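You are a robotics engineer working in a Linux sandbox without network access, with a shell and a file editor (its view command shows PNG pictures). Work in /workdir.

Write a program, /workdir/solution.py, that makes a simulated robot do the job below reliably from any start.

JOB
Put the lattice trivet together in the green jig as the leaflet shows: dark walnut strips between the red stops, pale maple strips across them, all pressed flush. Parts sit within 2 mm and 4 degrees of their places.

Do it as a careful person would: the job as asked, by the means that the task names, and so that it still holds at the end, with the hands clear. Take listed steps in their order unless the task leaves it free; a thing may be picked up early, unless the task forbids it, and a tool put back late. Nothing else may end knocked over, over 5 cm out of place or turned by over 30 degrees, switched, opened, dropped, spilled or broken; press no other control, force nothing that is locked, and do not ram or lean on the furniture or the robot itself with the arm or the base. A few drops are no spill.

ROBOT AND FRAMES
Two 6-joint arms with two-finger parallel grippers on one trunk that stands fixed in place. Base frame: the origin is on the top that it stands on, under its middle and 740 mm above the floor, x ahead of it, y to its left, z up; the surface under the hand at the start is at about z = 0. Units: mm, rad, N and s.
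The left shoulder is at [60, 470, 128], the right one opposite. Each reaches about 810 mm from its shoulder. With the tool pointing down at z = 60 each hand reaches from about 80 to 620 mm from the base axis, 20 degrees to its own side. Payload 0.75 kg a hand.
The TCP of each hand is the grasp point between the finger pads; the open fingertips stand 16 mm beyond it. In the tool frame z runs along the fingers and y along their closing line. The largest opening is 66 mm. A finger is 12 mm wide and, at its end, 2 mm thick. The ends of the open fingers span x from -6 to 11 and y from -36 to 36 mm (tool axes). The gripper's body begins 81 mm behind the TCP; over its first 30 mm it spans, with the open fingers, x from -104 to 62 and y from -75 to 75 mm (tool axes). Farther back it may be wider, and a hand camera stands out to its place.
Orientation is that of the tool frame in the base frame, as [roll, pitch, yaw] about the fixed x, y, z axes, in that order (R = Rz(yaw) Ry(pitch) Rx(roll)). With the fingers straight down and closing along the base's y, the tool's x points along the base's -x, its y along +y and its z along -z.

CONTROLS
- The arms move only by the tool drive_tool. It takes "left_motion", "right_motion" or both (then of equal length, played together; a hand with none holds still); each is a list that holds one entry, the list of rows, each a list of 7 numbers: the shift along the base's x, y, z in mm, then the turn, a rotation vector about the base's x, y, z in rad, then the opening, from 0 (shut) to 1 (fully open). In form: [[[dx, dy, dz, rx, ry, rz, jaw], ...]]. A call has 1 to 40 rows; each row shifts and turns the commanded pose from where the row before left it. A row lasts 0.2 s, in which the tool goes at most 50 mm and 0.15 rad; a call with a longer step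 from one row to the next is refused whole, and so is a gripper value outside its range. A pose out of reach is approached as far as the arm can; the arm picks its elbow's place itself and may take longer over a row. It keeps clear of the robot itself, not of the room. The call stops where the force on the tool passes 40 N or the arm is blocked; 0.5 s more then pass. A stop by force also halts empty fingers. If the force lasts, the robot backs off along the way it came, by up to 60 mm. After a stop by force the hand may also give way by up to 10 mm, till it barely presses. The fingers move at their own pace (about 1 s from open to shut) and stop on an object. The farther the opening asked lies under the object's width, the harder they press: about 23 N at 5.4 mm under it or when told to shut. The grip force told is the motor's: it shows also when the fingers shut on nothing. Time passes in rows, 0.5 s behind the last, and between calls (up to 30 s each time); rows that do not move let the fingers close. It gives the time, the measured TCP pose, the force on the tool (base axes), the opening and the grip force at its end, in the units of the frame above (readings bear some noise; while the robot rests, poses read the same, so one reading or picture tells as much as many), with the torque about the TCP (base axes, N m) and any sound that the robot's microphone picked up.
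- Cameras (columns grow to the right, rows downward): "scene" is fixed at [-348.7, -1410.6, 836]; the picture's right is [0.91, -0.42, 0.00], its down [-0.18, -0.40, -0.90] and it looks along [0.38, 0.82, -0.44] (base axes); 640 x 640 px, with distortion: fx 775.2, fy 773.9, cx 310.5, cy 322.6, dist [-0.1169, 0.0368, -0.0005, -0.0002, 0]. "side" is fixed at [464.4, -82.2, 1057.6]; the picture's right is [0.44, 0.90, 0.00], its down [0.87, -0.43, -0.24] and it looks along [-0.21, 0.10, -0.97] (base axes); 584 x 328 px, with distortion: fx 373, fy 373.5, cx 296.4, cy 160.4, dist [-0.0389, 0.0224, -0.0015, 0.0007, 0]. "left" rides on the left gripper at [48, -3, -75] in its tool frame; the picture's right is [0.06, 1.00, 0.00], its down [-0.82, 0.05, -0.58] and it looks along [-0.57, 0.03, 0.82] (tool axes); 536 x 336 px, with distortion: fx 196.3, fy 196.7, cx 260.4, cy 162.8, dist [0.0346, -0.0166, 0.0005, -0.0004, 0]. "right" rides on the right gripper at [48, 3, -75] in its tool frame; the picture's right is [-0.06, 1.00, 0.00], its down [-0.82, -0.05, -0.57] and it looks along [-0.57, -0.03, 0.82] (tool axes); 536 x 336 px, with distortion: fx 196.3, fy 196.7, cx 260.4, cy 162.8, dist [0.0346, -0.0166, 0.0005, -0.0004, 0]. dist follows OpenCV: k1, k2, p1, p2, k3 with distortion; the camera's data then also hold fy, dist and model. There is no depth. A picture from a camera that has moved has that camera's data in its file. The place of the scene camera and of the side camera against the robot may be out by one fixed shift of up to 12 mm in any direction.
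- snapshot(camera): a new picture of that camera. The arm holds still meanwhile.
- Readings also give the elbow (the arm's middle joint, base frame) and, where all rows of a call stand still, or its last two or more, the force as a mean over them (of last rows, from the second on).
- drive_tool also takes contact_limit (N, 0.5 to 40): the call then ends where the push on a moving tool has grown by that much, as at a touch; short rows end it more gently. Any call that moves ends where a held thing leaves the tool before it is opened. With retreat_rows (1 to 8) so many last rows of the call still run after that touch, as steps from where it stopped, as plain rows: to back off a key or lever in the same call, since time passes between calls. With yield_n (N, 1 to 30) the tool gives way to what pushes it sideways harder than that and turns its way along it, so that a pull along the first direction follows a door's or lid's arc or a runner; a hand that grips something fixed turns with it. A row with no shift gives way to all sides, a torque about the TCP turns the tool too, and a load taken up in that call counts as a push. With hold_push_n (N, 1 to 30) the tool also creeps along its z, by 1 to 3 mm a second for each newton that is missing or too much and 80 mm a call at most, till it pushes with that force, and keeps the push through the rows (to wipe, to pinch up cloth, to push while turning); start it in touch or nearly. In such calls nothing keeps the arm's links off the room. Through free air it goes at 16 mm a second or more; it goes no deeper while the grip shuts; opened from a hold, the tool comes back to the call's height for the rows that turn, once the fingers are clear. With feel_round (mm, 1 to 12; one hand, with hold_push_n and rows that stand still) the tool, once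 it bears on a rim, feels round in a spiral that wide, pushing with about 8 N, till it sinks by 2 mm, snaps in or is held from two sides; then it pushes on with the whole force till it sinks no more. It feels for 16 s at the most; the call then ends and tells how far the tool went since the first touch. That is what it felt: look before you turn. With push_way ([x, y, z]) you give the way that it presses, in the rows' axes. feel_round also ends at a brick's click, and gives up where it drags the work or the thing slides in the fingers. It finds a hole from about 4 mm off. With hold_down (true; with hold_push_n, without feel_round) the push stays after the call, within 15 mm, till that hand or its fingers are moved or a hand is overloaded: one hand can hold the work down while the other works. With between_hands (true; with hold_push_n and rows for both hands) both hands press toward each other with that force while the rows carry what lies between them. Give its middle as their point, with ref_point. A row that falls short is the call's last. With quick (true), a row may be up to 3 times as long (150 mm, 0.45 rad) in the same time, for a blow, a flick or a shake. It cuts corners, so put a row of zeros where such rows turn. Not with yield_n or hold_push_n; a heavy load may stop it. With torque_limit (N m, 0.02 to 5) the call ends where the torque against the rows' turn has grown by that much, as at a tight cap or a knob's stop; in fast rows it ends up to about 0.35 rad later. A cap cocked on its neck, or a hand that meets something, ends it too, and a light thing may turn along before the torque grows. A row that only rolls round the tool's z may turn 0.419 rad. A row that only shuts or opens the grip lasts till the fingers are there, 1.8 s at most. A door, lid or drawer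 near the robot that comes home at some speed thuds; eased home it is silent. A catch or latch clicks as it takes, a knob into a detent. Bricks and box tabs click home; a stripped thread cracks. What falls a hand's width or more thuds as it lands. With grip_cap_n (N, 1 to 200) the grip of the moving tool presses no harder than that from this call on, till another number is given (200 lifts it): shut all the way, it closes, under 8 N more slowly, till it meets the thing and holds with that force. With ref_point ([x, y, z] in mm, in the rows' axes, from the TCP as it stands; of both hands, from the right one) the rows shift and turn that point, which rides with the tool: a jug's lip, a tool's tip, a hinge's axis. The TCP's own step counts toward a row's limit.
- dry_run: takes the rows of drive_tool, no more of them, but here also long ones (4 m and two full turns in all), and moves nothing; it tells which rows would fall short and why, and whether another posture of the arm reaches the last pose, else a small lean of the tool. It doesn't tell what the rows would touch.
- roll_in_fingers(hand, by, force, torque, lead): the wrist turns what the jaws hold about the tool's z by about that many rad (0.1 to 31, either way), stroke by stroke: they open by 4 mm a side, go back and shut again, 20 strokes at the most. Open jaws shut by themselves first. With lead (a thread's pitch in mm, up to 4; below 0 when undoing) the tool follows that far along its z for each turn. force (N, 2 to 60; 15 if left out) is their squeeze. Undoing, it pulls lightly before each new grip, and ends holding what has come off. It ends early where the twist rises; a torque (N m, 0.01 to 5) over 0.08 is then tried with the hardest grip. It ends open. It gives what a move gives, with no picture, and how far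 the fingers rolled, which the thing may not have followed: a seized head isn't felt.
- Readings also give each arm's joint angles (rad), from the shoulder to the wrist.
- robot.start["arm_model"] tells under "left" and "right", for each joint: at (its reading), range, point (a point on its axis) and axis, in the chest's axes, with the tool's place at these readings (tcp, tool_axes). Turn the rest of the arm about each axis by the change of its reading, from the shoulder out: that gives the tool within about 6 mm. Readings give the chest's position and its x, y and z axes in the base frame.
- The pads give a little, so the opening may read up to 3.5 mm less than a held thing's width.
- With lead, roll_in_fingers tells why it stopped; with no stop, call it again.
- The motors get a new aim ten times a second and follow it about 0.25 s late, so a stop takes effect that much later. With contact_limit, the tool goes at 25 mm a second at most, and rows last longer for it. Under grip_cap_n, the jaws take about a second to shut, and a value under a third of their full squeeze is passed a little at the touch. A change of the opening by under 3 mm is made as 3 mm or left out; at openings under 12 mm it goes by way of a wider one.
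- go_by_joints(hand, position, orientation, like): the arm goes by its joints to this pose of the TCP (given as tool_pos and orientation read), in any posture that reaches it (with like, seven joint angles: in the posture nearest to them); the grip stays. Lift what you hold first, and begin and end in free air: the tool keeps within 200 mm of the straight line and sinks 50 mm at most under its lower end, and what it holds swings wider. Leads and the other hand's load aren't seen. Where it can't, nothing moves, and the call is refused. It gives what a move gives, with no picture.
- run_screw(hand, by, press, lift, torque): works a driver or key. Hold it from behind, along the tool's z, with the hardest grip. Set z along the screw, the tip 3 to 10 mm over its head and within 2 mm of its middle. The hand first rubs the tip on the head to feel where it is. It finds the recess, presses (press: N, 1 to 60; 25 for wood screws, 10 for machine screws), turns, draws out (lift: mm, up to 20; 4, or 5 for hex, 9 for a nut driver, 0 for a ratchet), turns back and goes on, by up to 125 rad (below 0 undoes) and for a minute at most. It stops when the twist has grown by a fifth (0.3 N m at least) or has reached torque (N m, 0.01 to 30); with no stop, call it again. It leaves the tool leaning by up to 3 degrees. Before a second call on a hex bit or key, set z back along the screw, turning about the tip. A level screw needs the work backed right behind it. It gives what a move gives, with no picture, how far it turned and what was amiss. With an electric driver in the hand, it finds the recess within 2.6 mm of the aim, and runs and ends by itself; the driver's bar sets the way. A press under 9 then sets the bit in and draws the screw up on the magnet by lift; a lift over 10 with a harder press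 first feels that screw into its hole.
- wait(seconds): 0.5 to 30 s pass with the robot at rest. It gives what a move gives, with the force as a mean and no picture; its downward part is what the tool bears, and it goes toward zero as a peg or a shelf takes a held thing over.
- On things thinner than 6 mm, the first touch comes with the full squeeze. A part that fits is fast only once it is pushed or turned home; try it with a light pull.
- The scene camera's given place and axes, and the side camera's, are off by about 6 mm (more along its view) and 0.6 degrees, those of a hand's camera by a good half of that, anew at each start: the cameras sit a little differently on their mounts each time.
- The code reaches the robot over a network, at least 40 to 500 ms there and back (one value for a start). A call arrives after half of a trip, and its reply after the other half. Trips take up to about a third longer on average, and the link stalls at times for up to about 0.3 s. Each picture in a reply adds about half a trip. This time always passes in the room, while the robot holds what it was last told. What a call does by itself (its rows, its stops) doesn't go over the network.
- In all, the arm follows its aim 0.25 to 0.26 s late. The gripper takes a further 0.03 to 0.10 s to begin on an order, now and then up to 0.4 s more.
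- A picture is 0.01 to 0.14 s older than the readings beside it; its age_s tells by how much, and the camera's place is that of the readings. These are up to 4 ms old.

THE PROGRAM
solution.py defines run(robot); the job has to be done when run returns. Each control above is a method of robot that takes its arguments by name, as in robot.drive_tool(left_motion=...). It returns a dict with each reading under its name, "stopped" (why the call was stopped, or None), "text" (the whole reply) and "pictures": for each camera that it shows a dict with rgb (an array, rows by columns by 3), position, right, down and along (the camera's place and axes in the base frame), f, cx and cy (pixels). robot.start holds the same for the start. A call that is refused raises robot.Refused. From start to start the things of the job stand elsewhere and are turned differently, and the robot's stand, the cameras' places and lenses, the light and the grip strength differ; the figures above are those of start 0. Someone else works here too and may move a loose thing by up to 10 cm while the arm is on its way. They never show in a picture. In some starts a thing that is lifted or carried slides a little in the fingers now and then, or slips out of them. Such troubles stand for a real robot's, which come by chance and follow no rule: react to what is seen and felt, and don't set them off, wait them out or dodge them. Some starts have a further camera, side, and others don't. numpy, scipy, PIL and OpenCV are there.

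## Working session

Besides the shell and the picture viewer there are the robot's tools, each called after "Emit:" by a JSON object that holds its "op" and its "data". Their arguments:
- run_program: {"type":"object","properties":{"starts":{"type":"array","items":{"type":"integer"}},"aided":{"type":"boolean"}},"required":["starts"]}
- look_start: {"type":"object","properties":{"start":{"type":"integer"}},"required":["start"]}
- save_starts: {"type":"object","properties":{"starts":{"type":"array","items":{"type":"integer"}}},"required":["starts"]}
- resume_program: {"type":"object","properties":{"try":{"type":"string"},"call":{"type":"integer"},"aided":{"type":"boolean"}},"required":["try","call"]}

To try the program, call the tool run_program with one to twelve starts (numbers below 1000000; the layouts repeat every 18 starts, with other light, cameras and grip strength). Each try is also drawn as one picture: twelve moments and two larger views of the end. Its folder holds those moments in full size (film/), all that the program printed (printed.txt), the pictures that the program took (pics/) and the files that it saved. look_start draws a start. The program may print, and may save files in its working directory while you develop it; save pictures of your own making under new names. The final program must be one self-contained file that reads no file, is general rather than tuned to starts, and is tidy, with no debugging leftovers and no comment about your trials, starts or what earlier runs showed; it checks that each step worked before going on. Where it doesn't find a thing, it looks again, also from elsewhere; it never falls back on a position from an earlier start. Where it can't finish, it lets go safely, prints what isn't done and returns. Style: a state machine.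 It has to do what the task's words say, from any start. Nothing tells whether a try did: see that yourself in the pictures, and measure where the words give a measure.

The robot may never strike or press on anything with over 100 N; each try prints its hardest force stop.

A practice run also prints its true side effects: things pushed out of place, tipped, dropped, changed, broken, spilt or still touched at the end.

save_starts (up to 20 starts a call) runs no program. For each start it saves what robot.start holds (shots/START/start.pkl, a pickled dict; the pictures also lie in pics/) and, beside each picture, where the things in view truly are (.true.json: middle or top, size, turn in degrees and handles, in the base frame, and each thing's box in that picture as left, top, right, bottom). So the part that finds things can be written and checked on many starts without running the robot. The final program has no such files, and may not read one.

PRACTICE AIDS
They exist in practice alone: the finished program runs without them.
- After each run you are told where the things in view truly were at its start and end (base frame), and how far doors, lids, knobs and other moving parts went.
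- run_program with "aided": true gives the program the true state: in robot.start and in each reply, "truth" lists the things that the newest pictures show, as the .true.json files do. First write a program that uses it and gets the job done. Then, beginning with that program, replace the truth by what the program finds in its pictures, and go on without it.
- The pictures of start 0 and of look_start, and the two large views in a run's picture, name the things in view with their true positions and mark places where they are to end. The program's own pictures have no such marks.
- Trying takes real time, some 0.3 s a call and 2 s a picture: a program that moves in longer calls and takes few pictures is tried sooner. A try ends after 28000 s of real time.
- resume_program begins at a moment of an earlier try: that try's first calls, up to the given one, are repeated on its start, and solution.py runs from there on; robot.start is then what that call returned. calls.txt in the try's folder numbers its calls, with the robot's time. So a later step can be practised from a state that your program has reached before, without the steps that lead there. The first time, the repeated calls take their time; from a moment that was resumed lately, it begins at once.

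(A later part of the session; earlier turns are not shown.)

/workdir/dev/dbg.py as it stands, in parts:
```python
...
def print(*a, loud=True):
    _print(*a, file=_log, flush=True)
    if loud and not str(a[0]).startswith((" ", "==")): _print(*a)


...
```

Emit:
{"op": "run_program", "data": {"starts": [412,430,431,432,433,434,435,436,437,438,439,440], "aided": true}}

```text
start 412: the program ran to its end; ended at 865 s after 566 calls; force stops 0; side effects: none; picture: runs/048_start412/film.png
truly, at the start (base frame, mm): long walnut strip middle [317.0, 37.0, 9.0], turned 8.0 degrees; long walnut strip middle [380.0, 133.0, 9.0], turned 3.0 degrees; long walnut strip middle [355.0, 185.0, 9.0], turned -3.0 degrees; short walnut strip middle [292.0, 87.0, 9.0], turned 2.0 degrees; short walnut strip middle [284.0, 255.0, 9.0], turned 15.0 degrees; long maple strip middle [348.0, -288.0, 9.0], turned 1.0 degrees; long maple strip middle [475.0, -381.0, 9.0], turned 2.0 degrees; long maple strip middle [348.0, -434.0, 9.0], turned 11.0 degrees; short maple strip middle [302.0, -337.0, 9.0], turned -2.0 degrees; short maple strip middle [486.0, -545.0, 9.0], turned 7.0 degrees; leaflet middle [623.0, -55.0, 133.0], turned -92.0 degrees; buffing cloth middle [390.0, 415.0, 21.0], its own corners [[401.0, 412.0, 1.0], [413.0, 489.0, 1.0], [317.0, 429.0, 1.0], [355.0, 295.0, 10.0]], 19% lying open
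truly, at the end (base frame, mm): long walnut strip middle [329.0, -120.0, 21.0], turned 90.0 degrees; long walnut strip middle [371.0, -120.0, 21.0], turned -90.0 degrees; long walnut strip middle [413.0, -120.0, 21.0], turned -90.0 degrees; short walnut strip middle [287.0, -120.0, 21.0], turned -90.0 degrees; short walnut strip middle [455.0, -120.0, 21.0], turned -90.0 degrees; long maple strip middle [371.0, -162.0, 21.0], turned 0.0 degrees; long maple strip middle [371.0, -78.0, 21.0], turned 0.0 degrees; long maple strip middle [371.0, -120.0, 21.0], turned 0.0 degrees; short maple strip middle [371.0, -204.0, 21.0], turned 0.0 degrees; short maple strip middle [371.0, -36.0, 21.0], turned 0.0 degrees; buffing cloth middle [390.0, 415.0, 21.0], its own corners [[401.0, 412.0, 1.0], [413.0, 489.0, 1.0], [317.0, 429.0, 1.0], [355.0, 295.0, 10.0]], 19% lying open; cork rubbing block middle [516.0, 760.0, 25.0], turned -70.0 degrees; tread board middle [246.0, -836.0, 9.0], turned -1.0 degrees
The strip has shifted in the fingers.
CARRY: stopped in row 10 (right hand): the held thing left the tool; the commanded pose is now the measured one
CARRY: stopped in row 8 (right hand): the held thing left the tool; the commanded pose is now the measured one
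All ten strips lie flush in their places.

start 430: the program ran to its end; ended at 978 s after 629 calls; force stops 0; side effects: none; picture: runs/048_start430/film.png
truly, at the start (base frame, mm): long walnut strip middle [317.0, 37.0, 9.0], turned 8.0 degrees; long walnut strip middle [380.0, 133.0, 9.0], turned 3.0 degrees; long walnut strip middle [355.0, 185.0, 9.0], turned -3.0 degrees; short walnut strip middle [292.0, 87.0, 9.0], turned 2.0 degrees; short walnut strip middle [284.0, 255.0, 9.0], turned 15.0 degrees; long maple strip middle [348.0, -288.0, 9.0], turned 1.0 degrees; long maple strip middle [475.0, -381.0, 9.0], turned 2.0 degrees; long maple strip middle [348.0, -434.0, 9.0], turned 11.0 degrees; short maple strip middle [303.0, -336.0, 9.0], turned -2.0 degrees; short maple strip middle [486.0, -545.0, 9.0], turned 7.0 degrees; leaflet middle [623.0, -54.0, 133.0], turned -92.0 degrees; buffing cloth middle [390.0, 415.0, 21.0], its own corners [[401.0, 412.0, 1.0], [413.0, 489.0, 1.0], [316.0, 429.0, 1.0], [355.0, 295.0, 10.0]], 19% lying open
truly, at the end (base frame, mm): long walnut strip middle [329.0, -120.0, 21.0], turned 90.0 degrees; long walnut strip middle [371.0, -120.0, 21.0], turned -90.0 degrees; long walnut strip middle [413.0, -119.0, 21.0], turned -90.0 degrees; short walnut strip middle [287.0, -120.0, 21.0], turned -90.0 degrees; short walnut strip middle [455.0, -120.0, 21.0], turned -90.0 degrees; long maple strip middle [371.0, -162.0, 21.0], turned 0.0 degrees; long maple strip middle [371.0, -78.0, 21.0], turned 0.0 degrees; long maple strip middle [371.0, -120.0, 21.0], turned 0.0 degrees; short maple strip middle [371.0, -204.0, 21.0], turned 0.0 degrees; short maple strip middle [371.0, -35.0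, 21.0], turned 0.0 degrees; buffing cloth middle [390.0, 415.0, 21.0], its own corners [[401.0, 412.0, 1.0], [413.0, 489.0, 1.0], [316.0, 429.0, 1.0], [355.0, 295.0, 10.0]], 19% lying open; cork rubbing block middle [516.0, 760.0, 25.0], turned -70.0 degrees; tread board middle [246.0, -836.0, 9.0], turned 0.0 degrees
CARRY: stopped in row 7 (right hand): the held thing left the tool; the commanded pose is now the measured one
The strip no longer lies as it did.
CARRY: stopped in row 8 (right hand): the held thing left the tool; the commanded pose is now the measured one
The strip has shifted in the fingers.
All ten strips lie flush in their places.

start 431: the program ran to its end; ended at 717 s after 420 calls; force stops 0; side effects: none; picture: runs/048_start431/film.png
truly, at the start (base frame, mm): long walnut strip middle [290.0, 150.0, 9.0], turned -5.0 degrees; long walnut strip middle [261.0, 229.0, 9.0], turned -3.0 degrees; long walnut strip middle [241.0, 275.0, 9.0], turned -6.0 degrees; short walnut strip middle [250.0, 191.0, 9.0], turned -1.0 degrees; short walnut strip middle [173.0, 376.0, 9.0], turned 7.0 degrees; long maple strip middle [250.0, -184.0, 9.0], turned 5.0 degrees; long maple strip middle [223.0, -268.0, 9.0], turned -1.0 degrees; long maple strip middle [268.0, -326.0, 9.0], turned -4.0 degrees; short maple strip middle [224.0, -226.0, 9.0], turned -1.0 degrees; short maple strip middle [295.0, -433.0, 9.0], turned 125.0 degrees; leaflet middle [520.0, -13.0, 133.0], turned -86.0 degrees; buffing cloth middle [290.0, 515.0, 21.0], its own corners [[301.0, 512.0, 1.0], [313.0, 589.0, 1.0], [216.0, 529.0, 1.0], [255.0, 395.0, 10.0]], 19% lying open
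truly, at the end (base frame, mm): long walnut strip middle [313.0, -20.0, 21.0], turned -90.0 degrees; long walnut strip middle [271.0, -20.0, 21.0], turned -90.0 degrees; long walnut strip middle [229.0, -20.0, 21.0], turned -90.0 degrees; short walnut strip middle [187.0, -20.0, 21.0], turned -90.0 degrees; short walnut strip middle [355.0, -20.0, 21.0], turned 90.0 degrees; long maple strip middle [271.0, -62.0, 21.0], turned 0.0 degrees; long maple strip middle [271.0, -20.0, 21.0], turned 0.0 degrees; long maple strip middle [271.0, 22.0, 21.0], turned 0.0 degrees; short maple strip middle [271.0, -104.0, 21.0], turned 0.0 degrees; short maple strip middle [270.0, 64.0, 21.0], turned -180.0 degrees; buffing cloth middle [290.0, 515.0, 21.0], its own corners [[301.0, 512.0, 1.0], [313.0, 589.0, 1.0], [216.0, 529.0, 1.0], [255.0, 395.0, 10.0]], 19% lying open; tread board middle [146.0, -736.0, 9.0], turned 0.0 degrees
All ten strips lie flush in their places.

start 432: the program ran to its end; ended at 757 s after 467 calls; force stops 0; side effects: none; picture: runs/048_start432/film.png
truly, at the start (base frame, mm): long walnut strip middle [330.0, 139.0, 9.0], turned 0.0 degrees; long walnut strip middle [330.0, 232.0, 9.0], turned 5.0 degrees; long walnut strip middle [351.0, 292.0, 9.0], turned -1.0 degrees; short walnut strip middle [324.0, 174.0, 9.0], turned -3.0 degrees; short walnut strip middle [354.0, 354.0, 9.0], turned -9.0 degrees; long maple strip middle [328.0, -174.0, 9.0], turned 1.0 degrees; long maple strip middle [368.0, -265.0, 9.0], turned 5.0 degrees; long maple strip middle [314.0, -329.0, 9.0], turned 2.0 degrees; short maple strip middle [250.0, -223.0, 9.0], turned -180.0 degrees; short maple strip middle [253.0, -429.0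, 9.0], turned 129.0 degrees; leaflet middle [616.0, 21.0, 133.0], turned -86.0 degrees; buffing cloth middle [390.0, 515.0, 21.0], its own corners [[401.0, 512.0, 1.0], [413.0, 589.0, 1.0], [316.0, 529.0, 1.0], [355.0, 395.0, 10.0]], 19% lying open
truly, at the end (base frame, mm): long walnut strip middle [413.0, -19.0, 21.0], turned -90.0 degrees; long walnut strip middle [329.0, -19.0, 21.0], turned -90.0 degrees; long walnut strip middle [371.0, -19.0, 21.0], turned -90.0 degrees; short walnut strip middle [287.0, -20.0, 21.0], turned -90.0 degrees; short walnut strip middle [455.0, -20.0, 21.0], turned -90.0 degrees; long maple strip middle [371.0, -62.0, 21.0], turned 0.0 degrees; long maple strip middle [371.0, -20.0, 21.0], turned 0.0 degrees; long maple strip middle [371.0, 22.0, 21.0], turned 0.0 degrees; short maple strip middle [371.0, -104.0, 21.0], turned -180.0 degrees; short maple strip middle [370.0, 65.0, 21.0], turned 0.0 degrees; buffing cloth middle [390.0, 515.0, 21.0], its own corners [[401.0, 512.0, 1.0], [413.0, 589.0, 1.0], [316.0, 529.0, 1.0], [355.0, 395.0, 10.0]], 19% lying open; tread board middle [246.0, -736.0, 9.0], turned 0.0 degrees
All ten strips lie flush in their places.

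start 433: the program ran to its end; ended at 709 s after 492 calls; force stops 0; side effects: none; picture: runs/048_start433/film.png
truly, at the start (base frame, mm): long walnut strip middle [412.0, 144.0, 9.0], turned 1.0 degrees; long walnut strip middle [402.0, 230.0, 9.0], turned 2.0 degrees; long walnut strip middle [338.0, 289.0, 9.0], turned -2.0 degrees; short walnut strip middle [324.0, 179.0, 9.0], turned -2.0 degrees; short walnut strip middle [428.0, 343.0, 9.0], turned 11.0 degrees; long maple strip middle [231.0, -164.0, 9.0], turned -10.0 degrees; long maple strip middle [371.0, -288.0, 9.0], turned 0.0 degrees; long maple strip middle [359.0, -321.0, 9.0], turned 0.0 degrees; short maple strip middle [427.0, -186.0, 9.0], turned -11.0 degrees; short maple strip middle [268.0, -394.0, 9.0], turned 4.0 degrees; leaflet middle [631.0, -3.0, 133.0], turned -89.0 degrees; buffing cloth middle [390.0, 515.0, 21.0], its own corners [[401.0, 512.0, 1.0], [413.0, 589.0, 1.0], [317.0, 529.0, 1.0], [355.0, 395.0, 10.0]], 19% lying open
truly, at the end (base frame, mm): long walnut strip middle [413.0, -20.0, 21.0], turned -90.0 degrees; long walnut strip middle [371.0, -20.0, 21.0], turned -90.0 degrees; long walnut strip middle [329.0, -20.0, 21.0], turned -90.0 degrees; short walnut strip middle [287.0, -20.0, 21.0], turned -90.0 degrees; short walnut strip middle [455.0, -20.0, 21.0], turned -90.0 degrees; long maple strip middle [371.0, -20.0, 21.0], turned 0.0 degrees; long maple strip middle [371.0, -62.0, 21.0], turned 0.0 degrees; long maple strip middle [371.0, 22.0, 21.0], turned -180.0 degrees; short maple strip middle [371.0, -104.0, 21.0], turned 0.0 degrees; short maple strip middle [370.0, 64.0, 21.0], turned -180.0 degrees; buffing cloth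 middle [390.0, 515.0, 21.0], its own corners [[401.0, 512.0, 1.0], [413.0, 589.0, 1.0], [317.0, 529.0, 1.0], [355.0, 395.0, 10.0]], 19% lying open; tread board middle [246.0, -736.0, 9.0], turned -1.0 degrees
CARRY: stopped in row 8 (left hand): the held thing left the tool; the commanded pose is now the measured one
The strip has shifted in the fingers.
All ten strips lie flush in their places.

start 434: the program ran to its end; ended at 773 s after 524 calls; force stops 0; side effects: none; picture: runs/048_start434/film.png
truly, at the start (base frame, mm): long walnut strip middle [188.0, 138.0, 9.0], turned 10.0 degrees; long walnut strip middle [276.0, 240.0, 9.0], turned -5.0 degrees; long walnut strip middle [226.0, 282.0, 9.0], turned -1.0 degrees; short walnut strip middle [212.0, 198.0, 9.0], turned 1.0 degrees; short walnut strip middle [304.0, 324.0, 9.0], turned 11.0 degrees; long maple strip middle [143.0, -183.0, 9.0], turned -10.0 degrees; long maple strip middle [267.0, -279.0, 9.0], turned 0.0 degrees; long maple strip middle [208.0, -340.0, 9.0], turned 1.0 degrees; short maple strip middle [175.0, -237.0, 9.0], turned -6.0 degrees; short maple strip middle [340.0, -470.0, 9.0], turned -120.0 degrees; leaflet middle [517.0, 42.0, 133.0], turned -86.0 degrees; buffing cloth middle [290.0, 515.0, 21.0], its own corners [[301.0, 512.0, 1.0], [313.0, 589.0, 1.0], [216.0, 529.0, 1.0], [255.0, 395.0, 10.0]], 19% lying open
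truly, at the end (base frame, mm): long walnut strip middle [313.0, -19.0, 21.0], turned -90.0 degrees; long walnut strip middle [271.0, -20.0, 21.0], turned -90.0 degrees; long walnut strip middle [229.0, -20.0, 21.0], turned -90.0 degrees; short walnut strip middle [187.0, -20.0, 21.0], turned -90.0 degrees; short walnut strip middle [355.0, -20.0, 21.0], turned -90.0 degrees; long maple strip middle [271.0, -20.0, 21.0], turned 0.0 degrees; long maple strip middle [271.0, -62.0, 21.0], turned 0.0 degrees; long maple strip middle [271.0, 22.0, 21.0], turned -180.0 degrees; short maple strip middle [271.0, -104.0, 21.0], turned 0.0 degrees; short maple strip middle [270.0, 65.0, 21.0], turned 0.0 degrees; buffing cloth middle [290.0, 515.0, 21.0], its own corners [[301.0, 512.0, 1.0], [313.0, 589.0, 1.0], [216.0, 529.0, 1.0], [255.0, 395.0, 10.0]], 19% lying open; tread board middle [146.0, -736.0, 9.0], turned 0.0 degrees
The strip has shifted in the fingers.
The strip has shifted in the fingers.
All ten strips lie flush in their places.

start 435: the program ran to its end; ended at 675 s after 487 calls; force stops 0; side effects: none; picture: runs/048_start435/film.png
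truly, at the start (base frame, mm): long walnut strip middle [366.0, 39.0, 9.0], turned 0.0 degrees; long walnut strip middle [403.0, 137.0, 9.0], turned -1.0 degrees; long walnut strip middle [333.0, 191.0, 9.0], turned 3.0 degrees; short walnut strip middle [393.0, 90.0, 9.0], turned -6.0 degrees; short walnut strip middle [478.0, 258.0, 9.0], turned -1.0 degrees; long maple strip middle [301.0, -275.0, 9.0], turned -11.0 degrees; long maple strip middle [345.0, -386.0, 9.0], turned -2.0 degrees; long maple strip middle [407.0, -451.0, 9.0], turned -12.0 degrees; short maple strip middle [302.0, -347.0, 9.0], turned 2.0 degrees; short maple strip middle [418.0, -583.0, 9.0], turned -143.0 degrees; leaflet middle [622.0, -125.0, 133.0], turned -90.0 degrees; buffing cloth middle [390.0, 415.0, 21.0], its own corners [[401.0, 412.0, 1.0], [413.0, 489.0, 1.0], [316.0, 429.0, 1.0], [355.0, 295.0, 10.0]], 19% lying open
truly, at the end (base frame, mm): long walnut strip middle [371.0, -120.0, 21.0], turned 90.0 degrees; long walnut strip middle [413.0, -120.0, 21.0], turned -90.0 degrees; long walnut strip middle [329.0, -120.0, 21.0], turned -90.0 degrees; short walnut strip middle [287.0, -120.0, 21.0], turned -90.0 degrees; short walnut strip middle [455.0, -120.0, 21.0], turned -90.0 degrees; long maple strip middle [371.0, -162.0, 21.0], turned 0.0 degrees; long maple strip middle [371.0, -120.0, 21.0], turned 0.0 degrees; long maple strip middle [371.0, -78.0, 21.0], turned 0.0 degrees; short maple strip middle [371.0, -204.0, 21.0], turned 0.0 degrees; short maple strip middle [371.0, -36.0, 21.0], turned -180.0 degrees; buffing cloth middle [390.0, 415.0, 21.0], its own corners [[401.0, 412.0, 1.0], [413.0, 489.0, 1.0], [316.0, 429.0, 1.0], [355.0, 295.0, 10.0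]], 19% lying open; cork rubbing block middle [516.0, 760.0, 25.0], turned -70.0 degrees; tread board middle [246.0, -836.0, 9.0], turned 0.0 degrees
The strip no longer lies as it did.
All ten strips lie flush in their places.

start 436: the program ran to its end; ended at 825 s after 524 calls; force stops 0; side effects: none; picture: runs/048_start436/film.png
truly, at the start (base frame, mm): long walnut strip middle [321.0, -8.0, 9.0], turned 6.0 degrees; long walnut strip middle [352.0, 98.0, 9.0], turned -2.0 degrees; long walnut strip middle [359.0, 131.0, 9.0], turned 0.0 degrees; short walnut strip middle [392.0, 33.0, 9.0], turned 0.0 degrees; short walnut strip middle [245.0, 170.0, 9.0], turned -3.0 degrees; long maple strip middle [308.0, -328.0, 9.0], turned -11.0 degrees; long maple strip middle [394.0, -434.0, 9.0], turned 1.0 degrees; long maple strip middle [391.0, -493.0, 9.0], turned 13.0 degrees; short maple strip middle [392.0, -384.0, 9.0], turned -5.0 degrees; short maple strip middle [362.0, -617.0, 9.0], turned -5.0 degrees; leaflet middle [619.0, -159.0, 133.0], turned -94.0 degrees; buffing cloth middle [390.0, 365.0, 21.0], its own corners [[401.0, 362.0, 1.0], [413.0, 439.0, 1.0], [317.0, 379.0, 1.0], [355.0, 245.0, 10.0]], 19% lying open
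truly, at the end (base frame, mm): long walnut strip middle [329.0, -170.0, 21.0], turned 90.0 degrees; long walnut strip middle [371.0, -170.0, 21.0], turned 90.0 degrees; long walnut strip middle [413.0, -170.0, 21.0], turned 90.0 degrees; short walnut strip middle [287.0, -170.0, 21.0], turned 90.0 degrees; short walnut strip middle [455.0, -170.0, 21.0], turned -90.0 degrees; long maple strip middle [371.0, -212.0, 21.0], turned 0.0 degrees; long maple strip middle [371.0, -170.0, 21.0], turned 0.0 degrees; long maple strip middle [371.0, -128.0, 21.0], turned 0.0 degrees; short maple strip middle [371.0, -254.0, 21.0], turned 0.0 degrees; short maple strip middle [370.0, -86.0, 21.0], turned 0.0 degrees; buffing cloth middle [390.0, 365.0, 21.0], its own corners [[401.0, 362.0, 1.0], [413.0, 439.0, 1.0], [317.0, 379.0, 1.0], [355.0, 245.0, 10.0]], 19% lying open; cork rubbing block middle [516.0, 710.0, 25.0], turned -70.0 degrees; wax pot middle [341.0, 825.0, 27.0], turned -90.0 degrees; tung oil bottle middle [461.0, 830.0, 47.0], turned -90.0 degrees; leaflet middle [619.0, -159.0, 133.0], turned -94.0 degrees
CARRY: stopped in row 8 (right hand): the held thing left the tool; the commanded pose is now the measured one
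The strip no longer lies as it did.
The strip has shifted in the fingers.
CARRY: stopped in row 7 (right hand): the held thing left the tool; the commanded pose is now the measured one
All ten strips lie flush in their places.

start 437: the program ran to its end; ended at 680 s after 486 calls; force stops 0; side effects: none; picture: runs/048_start437/film.png
truly, at the start (base frame, mm): long walnut strip middle [384.0, 206.0, 9.0], turned 177.0 degrees; long walnut strip middle [360.0, 293.0, 9.0], turned 1.0 degrees; long walnut strip middle [428.0, 348.0, 9.0], turned 0.0 degrees; short walnut strip middle [334.0, 257.0, 9.0], turned -4.0 degrees; short walnut strip middle [433.0, 434.0, 9.0], turned 10.0 degrees; long maple strip middle [367.0, -134.0, 9.0], turned 0.0 degrees; long maple strip middle [381.0, -220.0, 9.0], turned -4.0 degrees; long maple strip middle [348.0, -301.0, 9.0], turned -4.0 degrees; short maple strip middle [457.0, -181.0, 9.0], turned 0.0 degrees; short maple strip middle [363.0, -406.0, 9.0], turned -24.0 degrees; leaflet middle [627.0, 73.0, 133.0], turned -91.0 degrees; buffing cloth middle [390.0, 565.0, 21.0], its own corners [[401.0, 562.0, 1.0], [413.0, 639.0, 1.0], [317.0, 579.0, 1.0], [355.0, 445.0, 10.0]], 19% lying open
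truly, at the end (base frame, mm): long walnut strip middle [329.0, 30.0, 21.0], turned 90.0 degrees; long walnut strip middle [371.0, 30.0, 21.0], turned -90.0 degrees; long walnut strip middle [413.0, 30.0, 21.0], turned -90.0 degrees; short walnut strip middle [287.0, 30.0, 21.0], turned -90.0 degrees; short walnut strip middle [455.0, 30.0, 21.0], turned -90.0 degrees; long maple strip middle [371.0, -12.0, 21.0], turned 0.0 degrees; long maple strip middle [371.0, 30.0, 21.0], turned 0.0 degrees; long maple strip middle [370.0, 72.0, 21.0], turned 180.0 degrees; short maple strip middle [371.0, -54.0, 21.0], turned 0.0 degrees; short maple strip middle [371.0, 115.0, 21.0], turned 180.0 degrees; buffing cloth middle [390.0, 565.0, 21.0], its own corners [[401.0, 562.0, 1.0], [413.0, 639.0, 1.0], [317.0, 579.0, 1.0], [355.0, 445.0, 10.0]], 19% lying open; tread board middle [246.0, -686.0, 9.0], turned -1.0 degrees; leg board middle [301.0, -855.0, 60.0], turned -92.0 degrees
The strip has shifted in the fingers.
All ten strips lie flush in their places.

start 438: the program ran to its end; ended at 681 s after 433 calls; force stops 0; side effects: none; picture: runs/048_start438/film.png
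truly, at the start (base frame, mm): long walnut strip middle [260.0, 89.0, 9.0], turned -3.0 degrees; long walnut strip middle [313.0, 190.0, 9.0], turned -4.0 degrees; long walnut strip middle [296.0, 226.0, 9.0], turned 0.0 degrees; short walnut strip middle [236.0, 135.0, 9.0], turned 10.0 degrees; short walnut strip middle [296.0, 286.0, 9.0], turned -13.0 degrees; long maple strip middle [237.0, -245.0, 9.0], turned 0.0 degrees; long maple strip middle [242.0, -330.0, 9.0], turned -6.0 degrees; long maple strip middle [255.0, -379.0, 9.0], turned -2.0 degrees; short maple strip middle [250.0, -281.0, 9.0], turned -1.0 degrees; short maple strip middle [317.0, -426.0, 9.0], turned 14.0 degrees; leaflet middle [530.0, -131.0, 133.0], turned -90.0 degrees; buffing cloth middle [290.0, 465.0, 21.0], its own corners [[301.0, 462.0, 1.0], [313.0, 539.0, 1.0], [216.0, 479.0, 1.0], [255.0, 345.0, 10.0]], 19% lying open
truly, at the end (base frame, mm): long walnut strip middle [313.0, -70.0, 21.0], turned -90.0 degrees; long walnut strip middle [229.0, -70.0, 21.0], turned -90.0 degrees; long walnut strip middle [271.0, -70.0, 21.0], turned -90.0 degrees; short walnut strip middle [186.0, -70.0, 21.0], turned -90.0 degrees; short walnut strip middle [355.0, -70.0, 21.0], turned -90.0 degrees; long maple strip middle [271.0, -112.0, 21.0], turned 0.0 degrees; long maple strip middle [271.0, -70.0, 21.0], turned 0.0 degrees; long maple strip middle [271.0, -28.0, 21.0], turned -180.0 degrees; short maple strip middle [271.0, -154.0, 21.0], turned 0.0 degrees; short maple strip middle [270.0, 14.0, 21.0], turned 0.0 degrees; buffing cloth middle [290.0, 465.0, 21.0], its own corners [[301.0, 462.0, 1.0], [313.0, 539.0, 1.0], [216.0, 479.0, 1.0], [255.0, 345.0, 10.0]], 19%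 lying open; leaflet middle [530.0, -131.0, 133.0], turned -90.0 degrees; tread board middle [146.0, -786.0, 9.0], turned 0.0 degrees; cork rubbing block middle [416.0, 810.0, 25.0], turned -70.0 degrees
All ten strips lie flush in their places.

start 439: the program ran to its end; ended at 784 s after 470 calls; force stops 0; side effects: none; picture: runs/048_start439/film.png
truly, at the start (base frame, mm): long walnut strip middle [358.0, 201.0, 9.0], turned -4.0 degrees; long walnut strip middle [321.0, 298.0, 9.0], turned -1.0 degrees; long walnut strip middle [360.0, 341.0, 9.0], turned 2.0 degrees; short walnut strip middle [322.0, 261.0, 9.0], turned -1.0 degrees; short walnut strip middle [278.0, 398.0, 9.0], turned -17.0 degrees; long maple strip middle [330.0, -136.0, 9.0], turned 3.0 degrees; long maple strip middle [371.0, -235.0, 9.0], turned 2.0 degrees; long maple strip middle [359.0, -271.0, 9.0], turned 0.0 degrees; short maple strip middle [284.0, -185.0, 9.0], turned 4.0 degrees; short maple strip middle [386.0, -364.0, 9.0], turned -120.0 degrees; buffing cloth middle [390.0, 565.0, 21.0], its own corners [[401.0, 562.0, 1.0], [413.0, 639.0, 1.0], [316.0, 579.0, 1.0], [355.0, 445.0, 10.0]], 19% lying open; leaflet middle [630.0, 20.0, 133.0], turned -89.0 degrees
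truly, at the end (base frame, mm): long walnut strip middle [413.0, 31.0, 21.0], turned -90.0 degrees; long walnut strip middle [329.0, 31.0, 21.0], turned -90.0 degrees; long walnut strip middle [371.0, 31.0, 21.0], turned -90.0 degrees; short walnut strip middle [287.0, 30.0, 21.0], turned -90.0 degrees; short walnut strip middle [455.0, 30.0, 21.0], turned -90.0 degrees; long maple strip middle [371.0, -12.0, 21.0], turned 0.0 degrees; long maple strip middle [371.0, 30.0, 21.0], turned 0.0 degrees; long maple strip middle [371.0, 72.0, 21.0], turned -180.0 degrees; short maple strip middle [371.0, -54.0, 21.0], turned 0.0 degrees; short maple strip middle [370.0, 115.0, 21.0], turned 0.0 degrees; buffing cloth middle [390.0, 565.0, 21.0], its own corners [[401.0, 562.0, 1.0], [413.0, 639.0, 1.0], [316.0, 579.0, 1.0], [355.0, 445.0, 10.0]], 19% lying open; tread board middle [246.0, -686.0, 9.0], turned 0.0 degrees; leg board middle [301.0, -855.0, 60.0], turned -92.0 degrees
The strip no longer lies as it did.
The strip has shifted in the fingers.
All ten strips lie flush in their places.

start 440: the program ran to its end; ended at 689 s after 484 calls; force stops 0; side effects: none; picture: runs/048_start440/film.png
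truly, at the start (base frame, mm): long walnut strip middle [363.0, 203.0, 9.0], turned -4.0 degrees; long walnut strip middle [278.0, 284.0, 9.0], turned 2.0 degrees; long walnut strip middle [416.0, 335.0, 9.0], turned 1.0 degrees; short walnut strip middle [357.0, 246.0, 9.0], turned -2.0 degrees; short walnut strip middle [442.0, 417.0, 9.0], turned 25.0 degrees; long maple strip middle [341.0, -127.0, 9.0], turned 0.0 degrees; long maple strip middle [357.0, -225.0, 9.0], turned 2.0 degrees; long maple strip middle [359.0, -263.0, 9.0], turned 2.0 degrees; short maple strip middle [382.0, -172.0, 9.0], turned 9.0 degrees; short maple strip middle [350.0, -337.0, 9.0], turned -27.0 degrees; leaflet middle [622.0, 53.0, 133.0], turned -89.0 degrees; buffing cloth middle [390.0, 565.0, 21.0], its own corners [[401.0, 562.0, 1.0], [413.0, 639.0, 1.0], [316.0, 579.0, 1.0], [355.0, 445.0, 10.0]], 19% lying open
truly, at the end (base frame, mm): long walnut strip middle [371.0, 31.0, 21.0], turned -90.0 degrees; long walnut strip middle [329.0, 31.0, 21.0], turned -90.0 degrees; long walnut strip middle [413.0, 31.0, 21.0], turned -90.0 degrees; short walnut strip middle [287.0, 30.0, 21.0], turned -90.0 degrees; short walnut strip middle [455.0, 30.0, 21.0], turned -90.0 degrees; long maple strip middle [371.0, 30.0, 21.0], turned 0.0 degrees; long maple strip middle [371.0, -12.0, 21.0], turned 0.0 degrees; long maple strip middle [371.0, 72.0, 21.0], turned 180.0 degrees; short maple strip middle [371.0, -54.0, 21.0], turned 0.0 degrees; short maple strip middle [370.0, 115.0, 21.0], turned -180.0 degrees; buffing cloth middle [390.0, 565.0, 21.0], its own corners [[401.0, 562.0, 1.0], [413.0, 639.0, 1.0], [316.0, 579.0, 1.0], [355.0, 445.0, 10.0]], 19% lying open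; tread board middle [246.0, -686.0, 9.0], turned 0.0 degrees; leg board middle [301.0, -855.0, 60.0], turned -92.0 degrees
CARRY: stopped in row 6 (left hand): the held thing left the tool; the commanded pose is now the measured one
The strip has shifted in the fingers.
All ten strips lie flush in their places.
```

```bash
cd /workdir; for d in runs/048*; do echo $d $(grep -h -E "tipz|slid" $d/log.txt | tr -s ' ' | tr '\n' '|' | cut -c1-400); done; python - <<'E'
import re,glob,numpy as np
F=[]
for f in glob.glob('/workdir/runs/048*/log.txt'):
    for l in open(f):
        m=re.search(r'F \[([^\]]*)\]',l)
        if m: F.append((np.linalg.norm([float(x) for x in m.group(1).split()]),l.split()[0],f[-16:-8]))
F.sort(reverse=True); print(F[:10])
E
```

```text
runs/048_start412 tipz 16.8 width 28.2| slid 5 [ 9.6 -0.4 -0.4] F [-5.3 -5. 0.5]| tipz 17.5 width 28.2| slid 5 [-9.3 -0.4 1.6] F [8.8 6.4 0.1]|
runs/048_start430 tipz 18.1 width 28.4| slid 5 [ 8.1 1.2 -0.6] F [-6.5 -4.7 1.6]| tipz 18.8 width 28.4| slid 5 [-10. -0.4 2. ] F [ 8.4 4.1 -1.1]|
runs/048_start431 tipz 16.4 width 28.1| slid 5 [ 8.7 -1.7 2.3] F [-4.7 7.7 0.7]| tipz 17.4 width 28.1| slid 5 [-6.9 2.1 -3.9] F [ 7.6 -6.9 -0.3]| slid 9 [-9.1 2.4 -3.9] F [ 8.2 -8.1 -1.1]|
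runs/048_start432 tipz 17.5 width 28.3| slid 5 [ 8.3 -2.1 0.6] F [-5.6 7.6 0.3]| tipz 19.5 width 28.0| slid 5 [-8.5 1.2 -1.8] F [ 13. -10.8 -1.7]|
runs/048_start433 tipz 16.5 width 28.1| slid 5 [ 7.7 -1.6 -1. ] F [-5.8 6.8 0.4]| tipz 19.2 width 28.3| slid 5 [-9. -0.3 -3. ] F [ 9.9 -9.1 -1.3]|
runs/048_start434 tipz 19.2 width 28.2| slid 5 [ 9. -0.9 1.4] F [-4.3 10. 1.3]| tipz 18.0 width 28.2| slid 5 [-8.7 1.1 -1.1] F [ 8.5 -9. -1.4]|
runs/048_start435 tipz 15.3 width 26.9| slid 5 [9.5 1.5 0.6] F [-6.6 -5.9 1.7]| tipz 17.0 width 28.2| slid 5 [-10.5 -0.7 3. ] F [ 6. 3. -1.2]|
runs/048_start436 tipz 16.7 width 28.1| slid 5 [9.7 1.8 0.4] F [-5.4 -4.4 0.9]| tipz 18.5 width 28.1| slid 5 [-8.9 -0.2 1.8] F [ 7.5 3.7 -0.4]|
runs/048_start437 tipz 18.8 width 28.2| slid 5 [ 8.6 -3. 0.7] F [-6. 8.2 -0.3]| tipz 18.2 width 28.2| slid 5 [-8.3 2.4 -2.9] F [ 4.2 -1.7 -2.6]|
runs/048_start438 tipz 17.6 width 28.1| slid 5 [ 8.5 -0.9 -0.6] F [-3.7 9.6 0.8]| tipz 18.4 width 28.1| slid 5 [-7.7 1.3 -3. ] F [ 1.5 -1.4 -2.9]|
runs/048_start439 tipz 18.3 width 28.0| slid 5 [ 9.1 -0.2 0.9] F [-7.3 8.8 1. ]| tipz 18.4 width 28.4| slid 5 [-7.9 2.3 -3. ] F [11.1 -7.4 -0.6]|
runs/048_start440 tipz 18.2 width 28.1| slid 5 [ 8.7 -1.8 1.3] F [-6.1 6.9 0.4]| tipz 18.1 width 28.1| slid 5 [-8.6 1.6 -2.3] F [ 9.9 -6.9 -1.6]|
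[(np.float64(24.248092708499776), 'pressed', 'start438'), (np.float64(22.039283109938037), 'pressed', 'start440'), (np.float64(21.51789952574368), 'pressed', 'start431'), (np.float64(21.51604052794101), 'pressed', 'start412'), (np.float64(21.427319011019552), 'pressed', 'start437'), (np.float64(21.317832910500073), 'pressed', 'start433'), (np.float64(21.236760581595302), 'pressed', 'start431'), (np.float64(21.055640574439906), 'pressed', 'start434'), (np.float64(20.964732290205855), 'pressed', 'start433'), (np.float64(20.655507740067783), 'pressed', 'start431')]
```

```bash
cd /workdir; for d in runs/048*; do echo "$d: $(grep -c '^== SEAT' $d/log.txt) seats, $(grep -c '  down ' $d/log.txt) downs, $(grep -c '^== CHECK' $d/log.txt) checks, $(grep -c '^== SURVEY' $d/log.txt) surveys, $(grep -c '^== SET_ASIDE' $d/log.txt) asides, $(grep -c 'SOUND' $d/log.txt) sounds, last $(grep '^== ' $d/log.txt | tail -1)"; done; grep -h SOUND runs/048*/log.txt | sort | uniq -c | sort -rn | head
```

```text
runs/048_start412: 10 seats, 10 downs, 14 checks, 3 surveys, 5 asides, 0 sounds, last == FINISH t=858.7 pic=117
runs/048_start430: 11 seats, 12 downs, 15 checks, 4 surveys, 5 asides, 0 sounds, last == FINISH t=971.8 pic=133
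runs/048_start431: 10 seats, 10 downs, 12 checks, 1 surveys, 0 asides, 0 sounds, last == FINISH t=709.2 pic=91
runs/048_start432: 10 seats, 14 downs, 11 checks, 1 surveys, 1 asides, 0 sounds, last == FINISH t=750.2 pic=92
runs/048_start433: 10 seats, 11 downs, 13 checks, 2 surveys, 2 asides, 0 sounds, last == FINISH t=702.4 pic=101
runs/048_start434: 11 seats, 13 downs, 15 checks, 1 surveys, 2 asides, 0 sounds, last == FINISH t=765.8 pic=115
runs/048_start435: 10 seats, 10 downs, 11 checks, 2 surveys, 4 asides, 0 sounds, last == FINISH t=669.5 pic=95
runs/048_start436: 10 seats, 10 downs, 14 checks, 4 surveys, 4 asides, 0 sounds, last == FINISH t=818.6 pic=107
runs/048_start437: 10 seats, 11 downs, 15 checks, 1 surveys, 3 asides, 0 sounds, last == FINISH t=674.5 pic=95
runs/048_start438: 10 seats, 10 downs, 12 checks, 1 surveys, 0 asides, 0 sounds, last == FINISH t=674.4 pic=92
runs/048_start439: 11 seats, 11 downs, 12 checks, 2 surveys, 3 asides, 0 sounds, last == FINISH t=777.9 pic=95
runs/048_start440: 10 seats, 11 downs, 13 checks, 2 surveys, 3 asides, 0 sounds, last == FINISH t=683.5 pic=96
```

```bash
cd /workdir; sed -n 330,645p dev/p2.py
```

```text
            use &= ~crosses_boxes(eye, points, other, 2.5, True, STOPS)
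    index, points = index[use], points[use]
    axes = body.pose[:3, :3].T
    pixels, normals, scale = picture.normals(camera, points, shape.tangent[index] @ axes, outward[index] @ axes)
    return index, pixels, normals, kinds[use], np.minimum(1, scale * SPACING / 4)


def fit(picture, camera, camera_cov, bodies, reaches, blockers=()):
    """Moves the camera and the loose bodies till the bodies' edges lie on the picture's.

    The edges are searched within each of the reaches (pixels) in turn.  Each body gets its
    pose, covariance and the share of its edges that the picture bears out.  Returns the
    camera's pose.
    """
    eye = Body(None, camera, camera_cov)
    loose = [b for b in [eye, *bodies] if b.cov is not None]
    column = {id(b): 6 * i for i, b in enumerate(loose)}
    expected = [b.pose for b in loose]
    size = 6 * len(loose) + len(EDGE_STEP)
    prior = np.eye(size) / 0.3 ** 2
    for i, b in enumerate(loose):
        prior[6 * i:6 * i + 6, 6 * i:6 * i + 6] = np.linalg.inv(b.cov)
    # Blur and glare make each kind of thing look a little larger or smaller than it is.
    swell = np.zeros(len(EDGE_STEP))
    information = prior
    for reach in reaches:
        edges = []
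        for body in bodies:
            index, pixels, normals, kinds, weight = visible_edges(picture, eye.pose, body, [*bodies, *blockers])
            body.shown, body.support, body.ends = len(index), 0.0, (False, False)
            if len(index):
                target, found = picture.find_edges(pixels, normals, kinds, reach)
                edges.append((body, index, target, normals, kinds, weight, found))
        for _ in range(3):
            information = prior.copy()
            pull = prior @ np.concatenate([gap(e, b.pose) for e, b in zip(expected, loose)] + [-swell])
            for body, index, target, normals, kinds, weight, found in edges:
                points = apply(body.pose, body.shape.point[index])
                miss = ((target - picture.project(eye.pose, points)) * normals).sum(1) - swell[kinds]
                slopes = picture.slopes(eye.pose, points, normals)
                rows = np.zeros((len(index), size))
                rows[np.arange(len(index)), 6 * len(loose) + kinds] = 1
                for sign, b in ((-1, eye), (1, body)):
                    if id(b) in column:
                        rows[:, column[id(b)]:column[id(b)] + 6] = sign * np.c_[
                            slopes, np.cross(points - b.pose[:3, 3], slopes)]
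                noise = reach / 5
                trust = found * weight / (noise ** 2 + miss ** 2)
                information += rows.T @ (rows * trust[:, None])
                pull += rows.T @ (trust * miss)
            change = np.linalg.solve(information, pull)
            for i, b in enumerate(loose):
                b.pose = moved(b.pose, change[6 * i:6 * i + 6])
            swell += change[6 * len(loose):]
    cov = np.linalg.inv(information)
    for i, b in enumerate(loose):
        b.cov = cov[6 * i:6 * i + 6, 6 * i:6 * i + 6]
    for body, index, target, normals, kinds, weight, found in edges:
        miss = ((target - picture.project(eye.pose, apply(body.pose, body.shape.point[index]))) * normals).sum(1)
        good = found & (abs(miss - swell[kinds]) < 1.3)
        body.support = float(weight @ good / weight.sum())
        if body.shape is not JIG and good.any():
            body.ends = ends_shown(picture, body, index[good], target[good], normals[good])
    return eye.pose


def ends_shown(picture, strip, index, pixels, normals):
    """For each end of a strip: whether its edge was found, with another colour beyond it."""
    shape, kind = strip.shape, strip.wood
    probes = pixels[:, None] + np.array([-2.0, 3.0, 6.0])[:, None] * normals[:, None]
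    colours = picture.colours(probes)
    tone = colours @ EDGE_MIX[kind]
    plain = np.median(tone[:, 0]) - tone[:, 1:].max(1) > EDGE_STEP[kind] * colours.mean()
    across = abs(shape.tangent[index, 1 + strip.roll % 2]) > 0.9
    plain = (plain | strip.tracked) & picture.is_free(probes[:, 1]) & across
    x = shape.point[index, 0] / shape.boxes[0, 1, 0]
    return tuple(bool((plain & (side * x > 0.999)).sum() >= 2) for side in (-1, 1))


# ---------------------------------------------------------------- finding things

def find_mount(picture, nominal, opening):
    """Where the camera truly sits on the tool, from the fingertips in its picture; or None."""
    points, tangents, outward = [], [], []
    for side in (-1, 1):
        for (a, b), count in ((FINGER_FAR, 14), (FINGER_END, 8), (FINGER_NEAR, 14)):
            for share in np.linspace(0.15, 0.85, count):
                point = a + (b - a) * share
                points.append((point + (0, opening / 2, 0)) * (1, side, 1))
                tangents.append((b - a) * (1, side, 1) / np.linalg.norm(b - a))
                outward.append((point - (3, 4, 4)) * (1, side, 1))
    points, tangents, outward = np.array(points), np.array(tangents), np.array(outward)
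    kinds = np.full(len(points), FINGER)
    _, normals, _ = picture.normals(nominal, points, tangents, outward)
    shifts = np.array(list(itertools.product(np.arange(-11, 11.1, 1.0), np.arange(-11, 11.1, 1.0),
                                             np.arange(-14, 14.1, 2.0))))
    pixels = picture.project(nominal, points - shifts[:, None])
    inner, outer = (picture.colours(pixels + s * normals).mean(2) + 5 for s in (-2.0, 2.0))
    mount = frame(nominal[:3, 3] + shifts[np.minimum(np.log(outer / inner), 0.7).sum(1).argmax()], nominal[:3, :3])
    prior = np.linalg.inv(spread(nominal, 5, 0.3))
    for reach in (4, 3, 2.5, 2.5):
        pixels, normals, _ = picture.normals(mount, points, tangents, outward)
        target, found = picture.find_edges(pixels, normals, kinds, reach)
        miss = ((target - pixels) * normals).sum(1)
        slopes = picture.slopes(mount, points, normals)
        rows = -np.c_[slopes, np.cross(points - mount[:3, 3], slopes)]
        trust = found / ((reach / 4) ** 2 + miss ** 2)
        mount = moved(mount, np.linalg.solve(prior + rows.T @ (rows * trust[:, None]),
                                             prior @ gap(nominal, mount) + rows.T @ (trust * miss)))
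    return mount if np.mean(found & (abs(miss) < 0.8)) > 0.7 else None


def ground_grid(middle, half, step, z):
    ticks = np.arange(-half, half + 0.1, step)
    x, y = np.meshgrid(middle[0] + ticks, middle[1] + ticks)
    return np.stack([x, y, np.full_like(x, z)], -1)


def greenness(colours):
    red, green, blue = np.moveaxis(colours, -1, 0)
    return ((2 * green - red - blue) > 0.055 * colours.sum(-1)) & (green > 0.97 * red)


def find_jig(picture, camera):
    """The jig's pose as seen from a roughly known camera pose, or None."""
    step = 3.0
    ground = ground_grid(camera[:2, 3] + 150 * camera[:2, 2], 600, step, PLATE_TOP)
    colours, valid = picture.plan_view(camera, ground)
    green = (np.where(greenness(colours), 1, -1) * valid).astype(np.float32)
    around = ground_grid((0, 0), 195, step, 0)
    guesses = []
    for yaw in np.arange(-45, 45, 3) * DEG:
        local = abs(apply(level(0, 0, 0, -yaw), around)[..., :2])
        block = (abs(local % PITCH - PITCH / 2) < BLOCK_HALF).all(-1) & (local < 2 * PITCH).all(-1)
        out = local.max(-1) - PLATE_HALF
        pattern = np.select([block, out < 0, out < 18], [-2, 1, -0.5]).astype(np.float32)
        score = cv2.filter2D(green, -1, pattern, borderType=cv2.BORDER_CONSTANT)
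        guesses.append((score.max(), *ground.reshape(-1, 3)[score.argmax()], yaw))
    _, x, y, z, yaw = max(guesses)
    best, most = None, 0
    for quarter, dx, dy in [(q, *d) for d in ((0, 0), (7, 0), (-7, 0), (0, 7), (0, -7)) for q in (0, 1)]:
        pose = level(x + dx, y + dy, z, yaw + quarter * np.pi / 2)
        jig = Body(JIG, pose, spread(pose, 12, 4))
        fit(picture, camera, None, [jig], (10, 8, 5, 3, 2.5))
        if jig.support > most and jig.shown > 250:
            best, most = jig, jig.support
        if quarter and most > 0.85:
            break
    return best.pose if most > 0.7 else None


def bar_guesses(picture, camera, wood, lengths, z, others):
    """Places where the plan view shows a further bar, as (score, strip); one of the wood's colour scores most."""
    step, eye, middle = 2.0, camera[:3, 3], camera[:2, 3] + 200 * camera[:2, 2]
    ground = ground_grid(middle, 280, step, z + (HEIGHT / 2 if wood == MAPLE else 3))
    colours, valid = picture.plan_view(camera, ground)
    if wood == MAPLE:
        tone, flank, enough = np.log(colours[..., 2]), 6, 0.12
    else:
        dark = -np.log(colours[..., 1])
        tone, flank, enough = dark - 0.6 * (colours[..., 0] < 1.12 * colours[..., 1]), 8, 0.4
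    # Where a known strip of that wood shows, there is neither a further bar nor anything to mar one's flank.
    known = np.zeros(valid.shape, np.uint8)
    for other in others:
        if other.shape.kind[0] == wood:
            corners = box_corners(*np.outer((other.length + 2, WIDTH + 2, HEIGHT + 2), (-0.5, 0.5)))
            rays = apply(other.pose, corners) - eye
            cells = (eye + rays * (ground[0, 0, 2] - eye[2]) / rays[:, 2:] - ground[0, 0])[:, :2] / step
            cv2.fillConvexPoly(known, cv2.convexHull(np.rint(cells).astype(np.int32)), 1)
    tone = np.where(valid, tone, np.nan)
    tone = np.dstack([np.where(known, np.nan, tone), np.where(known, -9, tone)]).astype(np.float32)
    size = tone.shape[0]
    centre = (size - 1) / 2
    guesses = []
    for yaw in np.arange(-90, 90, 3.0):
        core, sides = cv2.split(cv2.warpAffine(tone, cv2.getRotationMatrix2D((centre, centre), yaw, 1), (size, size),
                                               borderValue=(np.nan, np.nan)))
        ridge = (np.minimum(np.roll(core, 1, 0), np.roll(core, -1, 0))
                 - np.maximum(np.roll(sides, flank, 0), np.roll(sides, -flank, 0)))
        vote = np.nan_to_num(np.clip(ridge / enough, 0, 1) - 0.4).astype(np.float32)
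        for length in lengths:
            inner, outer = (cv2.boxFilter(vote, -1, (int(n / step) | 1, 1), normalize=False,
                                          borderType=cv2.BORDER_CONSTANT) for n in (length, length + 40))
            score = 2 * inner - outer
            peaks = (score == cv2.dilate(score, np.ones((9, 41), np.uint8))) & (inner > 12)
            for row, col in zip(*np.nonzero(peaks)):
                pose = level(*middle, z, yaw * DEG) @ frame(((col - centre) * step, (row - centre) * step, 0))
                strip = Strip(wood, length, pose)
                along, _ = picture.plan_view(camera, strip.line()[None] + (0, 0, ground[0, 0, 2] - z))
                guesses.append((score[row, col] + 100 * picture.is_wood(wood, along, 0.85), strip))
    return guesses


def likeness(picture, camera, strip, others):
    """From 0 to 1: how well the best of a strip's upper faces shows its wood and its notches."""
    upper = [quarter for quarter in range(4) if rolled(strip.pose, -quarter * QUARTER)[2, 2] > 0.5]
    return max((face_likeness(picture, camera, strip, quarter, others) for quarter in upper), default=0.0)


def face_likeness(picture, camera, strip, quarter, others):
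    """The likeness of the face that is on top at a roll of so many quarter turns, taken half by half."""
    wide, high = (HEIGHT, WIDTH) if quarter % 2 else (WIDTH, HEIGHT)
    bed = rolled(strip.pose, -quarter * QUARTER)
    in_notch, beside = [-5, -2.5, 0, 2.5, 5], [-16, -13, -11, 11, 13, 16]
    notch, y, offset = np.meshgrid(notch_places(strip.length), (-0.27 * wide, 0.27 * wide), in_notch + beside,
                                   indexing="ij")
    points = apply(bed, np.c_[(notch + offset).ravel(), y.ravel(), np.full(y.size, high / 2)])
    pixels = picture.project(camera, points)
    seen = picture.is_free(pixels)
    for other in others:
        seen &= ~crosses_boxes(camera[:3, 3], points, other, 0, False)
    colours = picture.colours(pixels[None]).reshape(*y.shape, 3)[seen.reshape(y.shape).all((1, 2))] + 1
    if not len(colours):
        return 0.0
    notches, wood = np.split(colours, [len(in_notch)], axis=2)
    if not picture.is_wood(strip.wood, wood, (1 + bed[2, 2]) / 2):
        return 0.0
    change = np.log(notches / np.median(wood, axis=2, keepdims=True))
    contrast = np.median(np.hypot(change.mean(3), 2 * change.std(3)).max(2), axis=0)
    _, across, up = (1 if strip.wood == WALNUT else -1) * strip.pose[:3, 2] @ bed[:3, :3]
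    expected = up + across * np.array([-1, 1]) > 0.5
    return float(1 - abs(contrast / max(contrast.max(), 0.3) - expected).max())


def track(picture, camera, strip, others):
    """Fits a strip that may have shifted a little: tries many poses by its covariance, refines the best."""
    strip = strip.at(strip.pose, strip.cov, True)
    root, draws = np.linalg.cholesky(strip.cov), np.random.default_rng(0).standard_normal((12000, 6))
    expected = strip.pose
    for scale in (1.0, 0.3):
        index, pixels, normals, kinds, weight = visible_edges(picture, camera, strip, others)
        if len(index) < 10:
            return strip
        offsets, steps = picture.steps(pixels, normals, kinds, 30)
        merit = cv2.GaussianBlur((steps / (2 + abs(steps))).astype(np.float32), (9, 1), 2)
        # The few edges that run across the strip are all that tell its place along it.
        weight = weight * np.where(abs(strip.shape.tangent[index, 1]) > 0.9, 4, 1)
        points = apply(strip.pose, strip.shape.point[index])
        slopes = picture.slopes(camera, points, normals)
        changes = scale * np.r_[draws, draws[:4000] / 4] @ root.T
        shifts = changes @ np.c_[slopes, np.cross(points - strip.pose[:3, 3], slopes)].T
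        columns = np.clip(np.rint((shifts - offsets[0]) * 4), 0, len(offsets) - 1).astype(int)
        unlikely = np.linalg.norm(np.linalg.solve(root, (changes + gap(strip.pose, expected)).T), axis=0)
        score = merit[np.arange(len(index)), columns] @ weight - 1.5 * unlikely
        strip.pose = moved(strip.pose, changes[score.argmax()])
    fit(picture, camera, None, [strip], (2.5, 2.5, 2), others)
    return strip


def refit(picture, camera, strip, others):
    """Fits a loose strip's outline to a picture, from the best of a few starts along its length.

    The outline of a fallen walnut strip tells too little, so then its other edges are fitted too.
    """
    near = picture.focal[0] / np.linalg.norm(strip.pose[:3, 3] - camera[:3, 3])
    doubt = np.sqrt(strip.pose[:3, 0] @ strip.cov[:3, :3] @ strip.pose[:3, 0])
    trials = []
    for shift in (0, -doubt, doubt, -2 * doubt, 2 * doubt):
        trial = strip.at(strip.pose @ frame((shift, 0, 0)), strip.cov)
        fit(picture, camera, None, [trial], (3 + 4 * near, 3 + 2 * near, 3, 2.5), others)
        trial.likeness = likeness(picture, camera, trial, others)
        trials.append(trial)
        if trial.support < 0.4 or trial.is_clear() and trial.likeness > 0.7:
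            break
    best = max(trials, key=Strip.merit)
    if strip.wood == WALNUT and best.is_fallen() and best.support > 0.45 and best.likeness > 0.15:
        best = track(picture, camera, best.at(best.pose, strip.cov + spread(best.pose, (5, 0, 0), 0)), others)
        best.likeness = likeness(picture, camera, best, others)
    return best


def examine(picture, camera, strip, others):
    """Fits a strip that may have fallen: on each of its sides and, over the jig's grooves, on each edge."""
    def trial(bed, roll):
        return refit(picture, camera, strip.at(rolled(bed, roll), spread(bed, (6, 5, 5), (4, 3, 3))), others)

    trials = []
    for quarter in range(4):
        trials.append(trial(strip.bed(), quarter * QUARTER))
        if trials[-1].support < 0.3:
            break
    best = max(trials, key=Strip.merit)
    jig = next(other.pose for other in others if other.shape is JIG)
    if 0.55 < best.support < 0.95 and abs(apply(inverse(jig), best.pose[:3, 3])[:2]).max() < PLATE_HALF - WIDTH:
        trials += [trial(best.bed(), (quarter + 0.5) * QUARTER) for quarter in range(4)]
    return max(trials, key=Strip.merit)


def coincides(camera, strip, others):
    """Whether a strip would show where a known strip of its wood does."""
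    alike = [other for other in others if other.shape.kind[0] == strip.wood]
    return any(crosses_boxes(camera[:3, 3], strip.line(), other, 2, True).mean() > 0.5 for other in alike)


def find_strips(picture, camera, wood, lengths, others, fallen):
    """The further strips of one wood and of these lengths that a picture shows from end to end.

    They stand on the bench or, if they may have fallen, lie on any side and on other things.
    """
    levels = HEIGHT / 2 + np.array([0, 15, 30] if fallen else [0])
    guesses = [guess for z in levels for guess in bar_guesses(picture, camera, wood, lengths, z, others)]
    found, tried = [], []
    for _, guess in sorted(guesses, key=lambda guess: -guess[0]):
        known = [*others, *filter(Strip.is_sure, found)]
        if any(other.kind == guess.kind and abs(other.miss(guess.pose)).max() < 14 for other in tried):
            continue
        if not coincides(camera, guess, known):
            tried.append(guess)
            guess.cov = spread(guess.pose, (6, 5, 2.5), (0.5, 0.8, 3))
            strip = (examine if fallen else refit)(picture, camera, guess, known)
            if strip.is_clear():
                strip.seen_from = camera
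                found.append(strip)
            elif len(tried) > len(found) + 6 + 3 * len(levels):
                break
    return found
```

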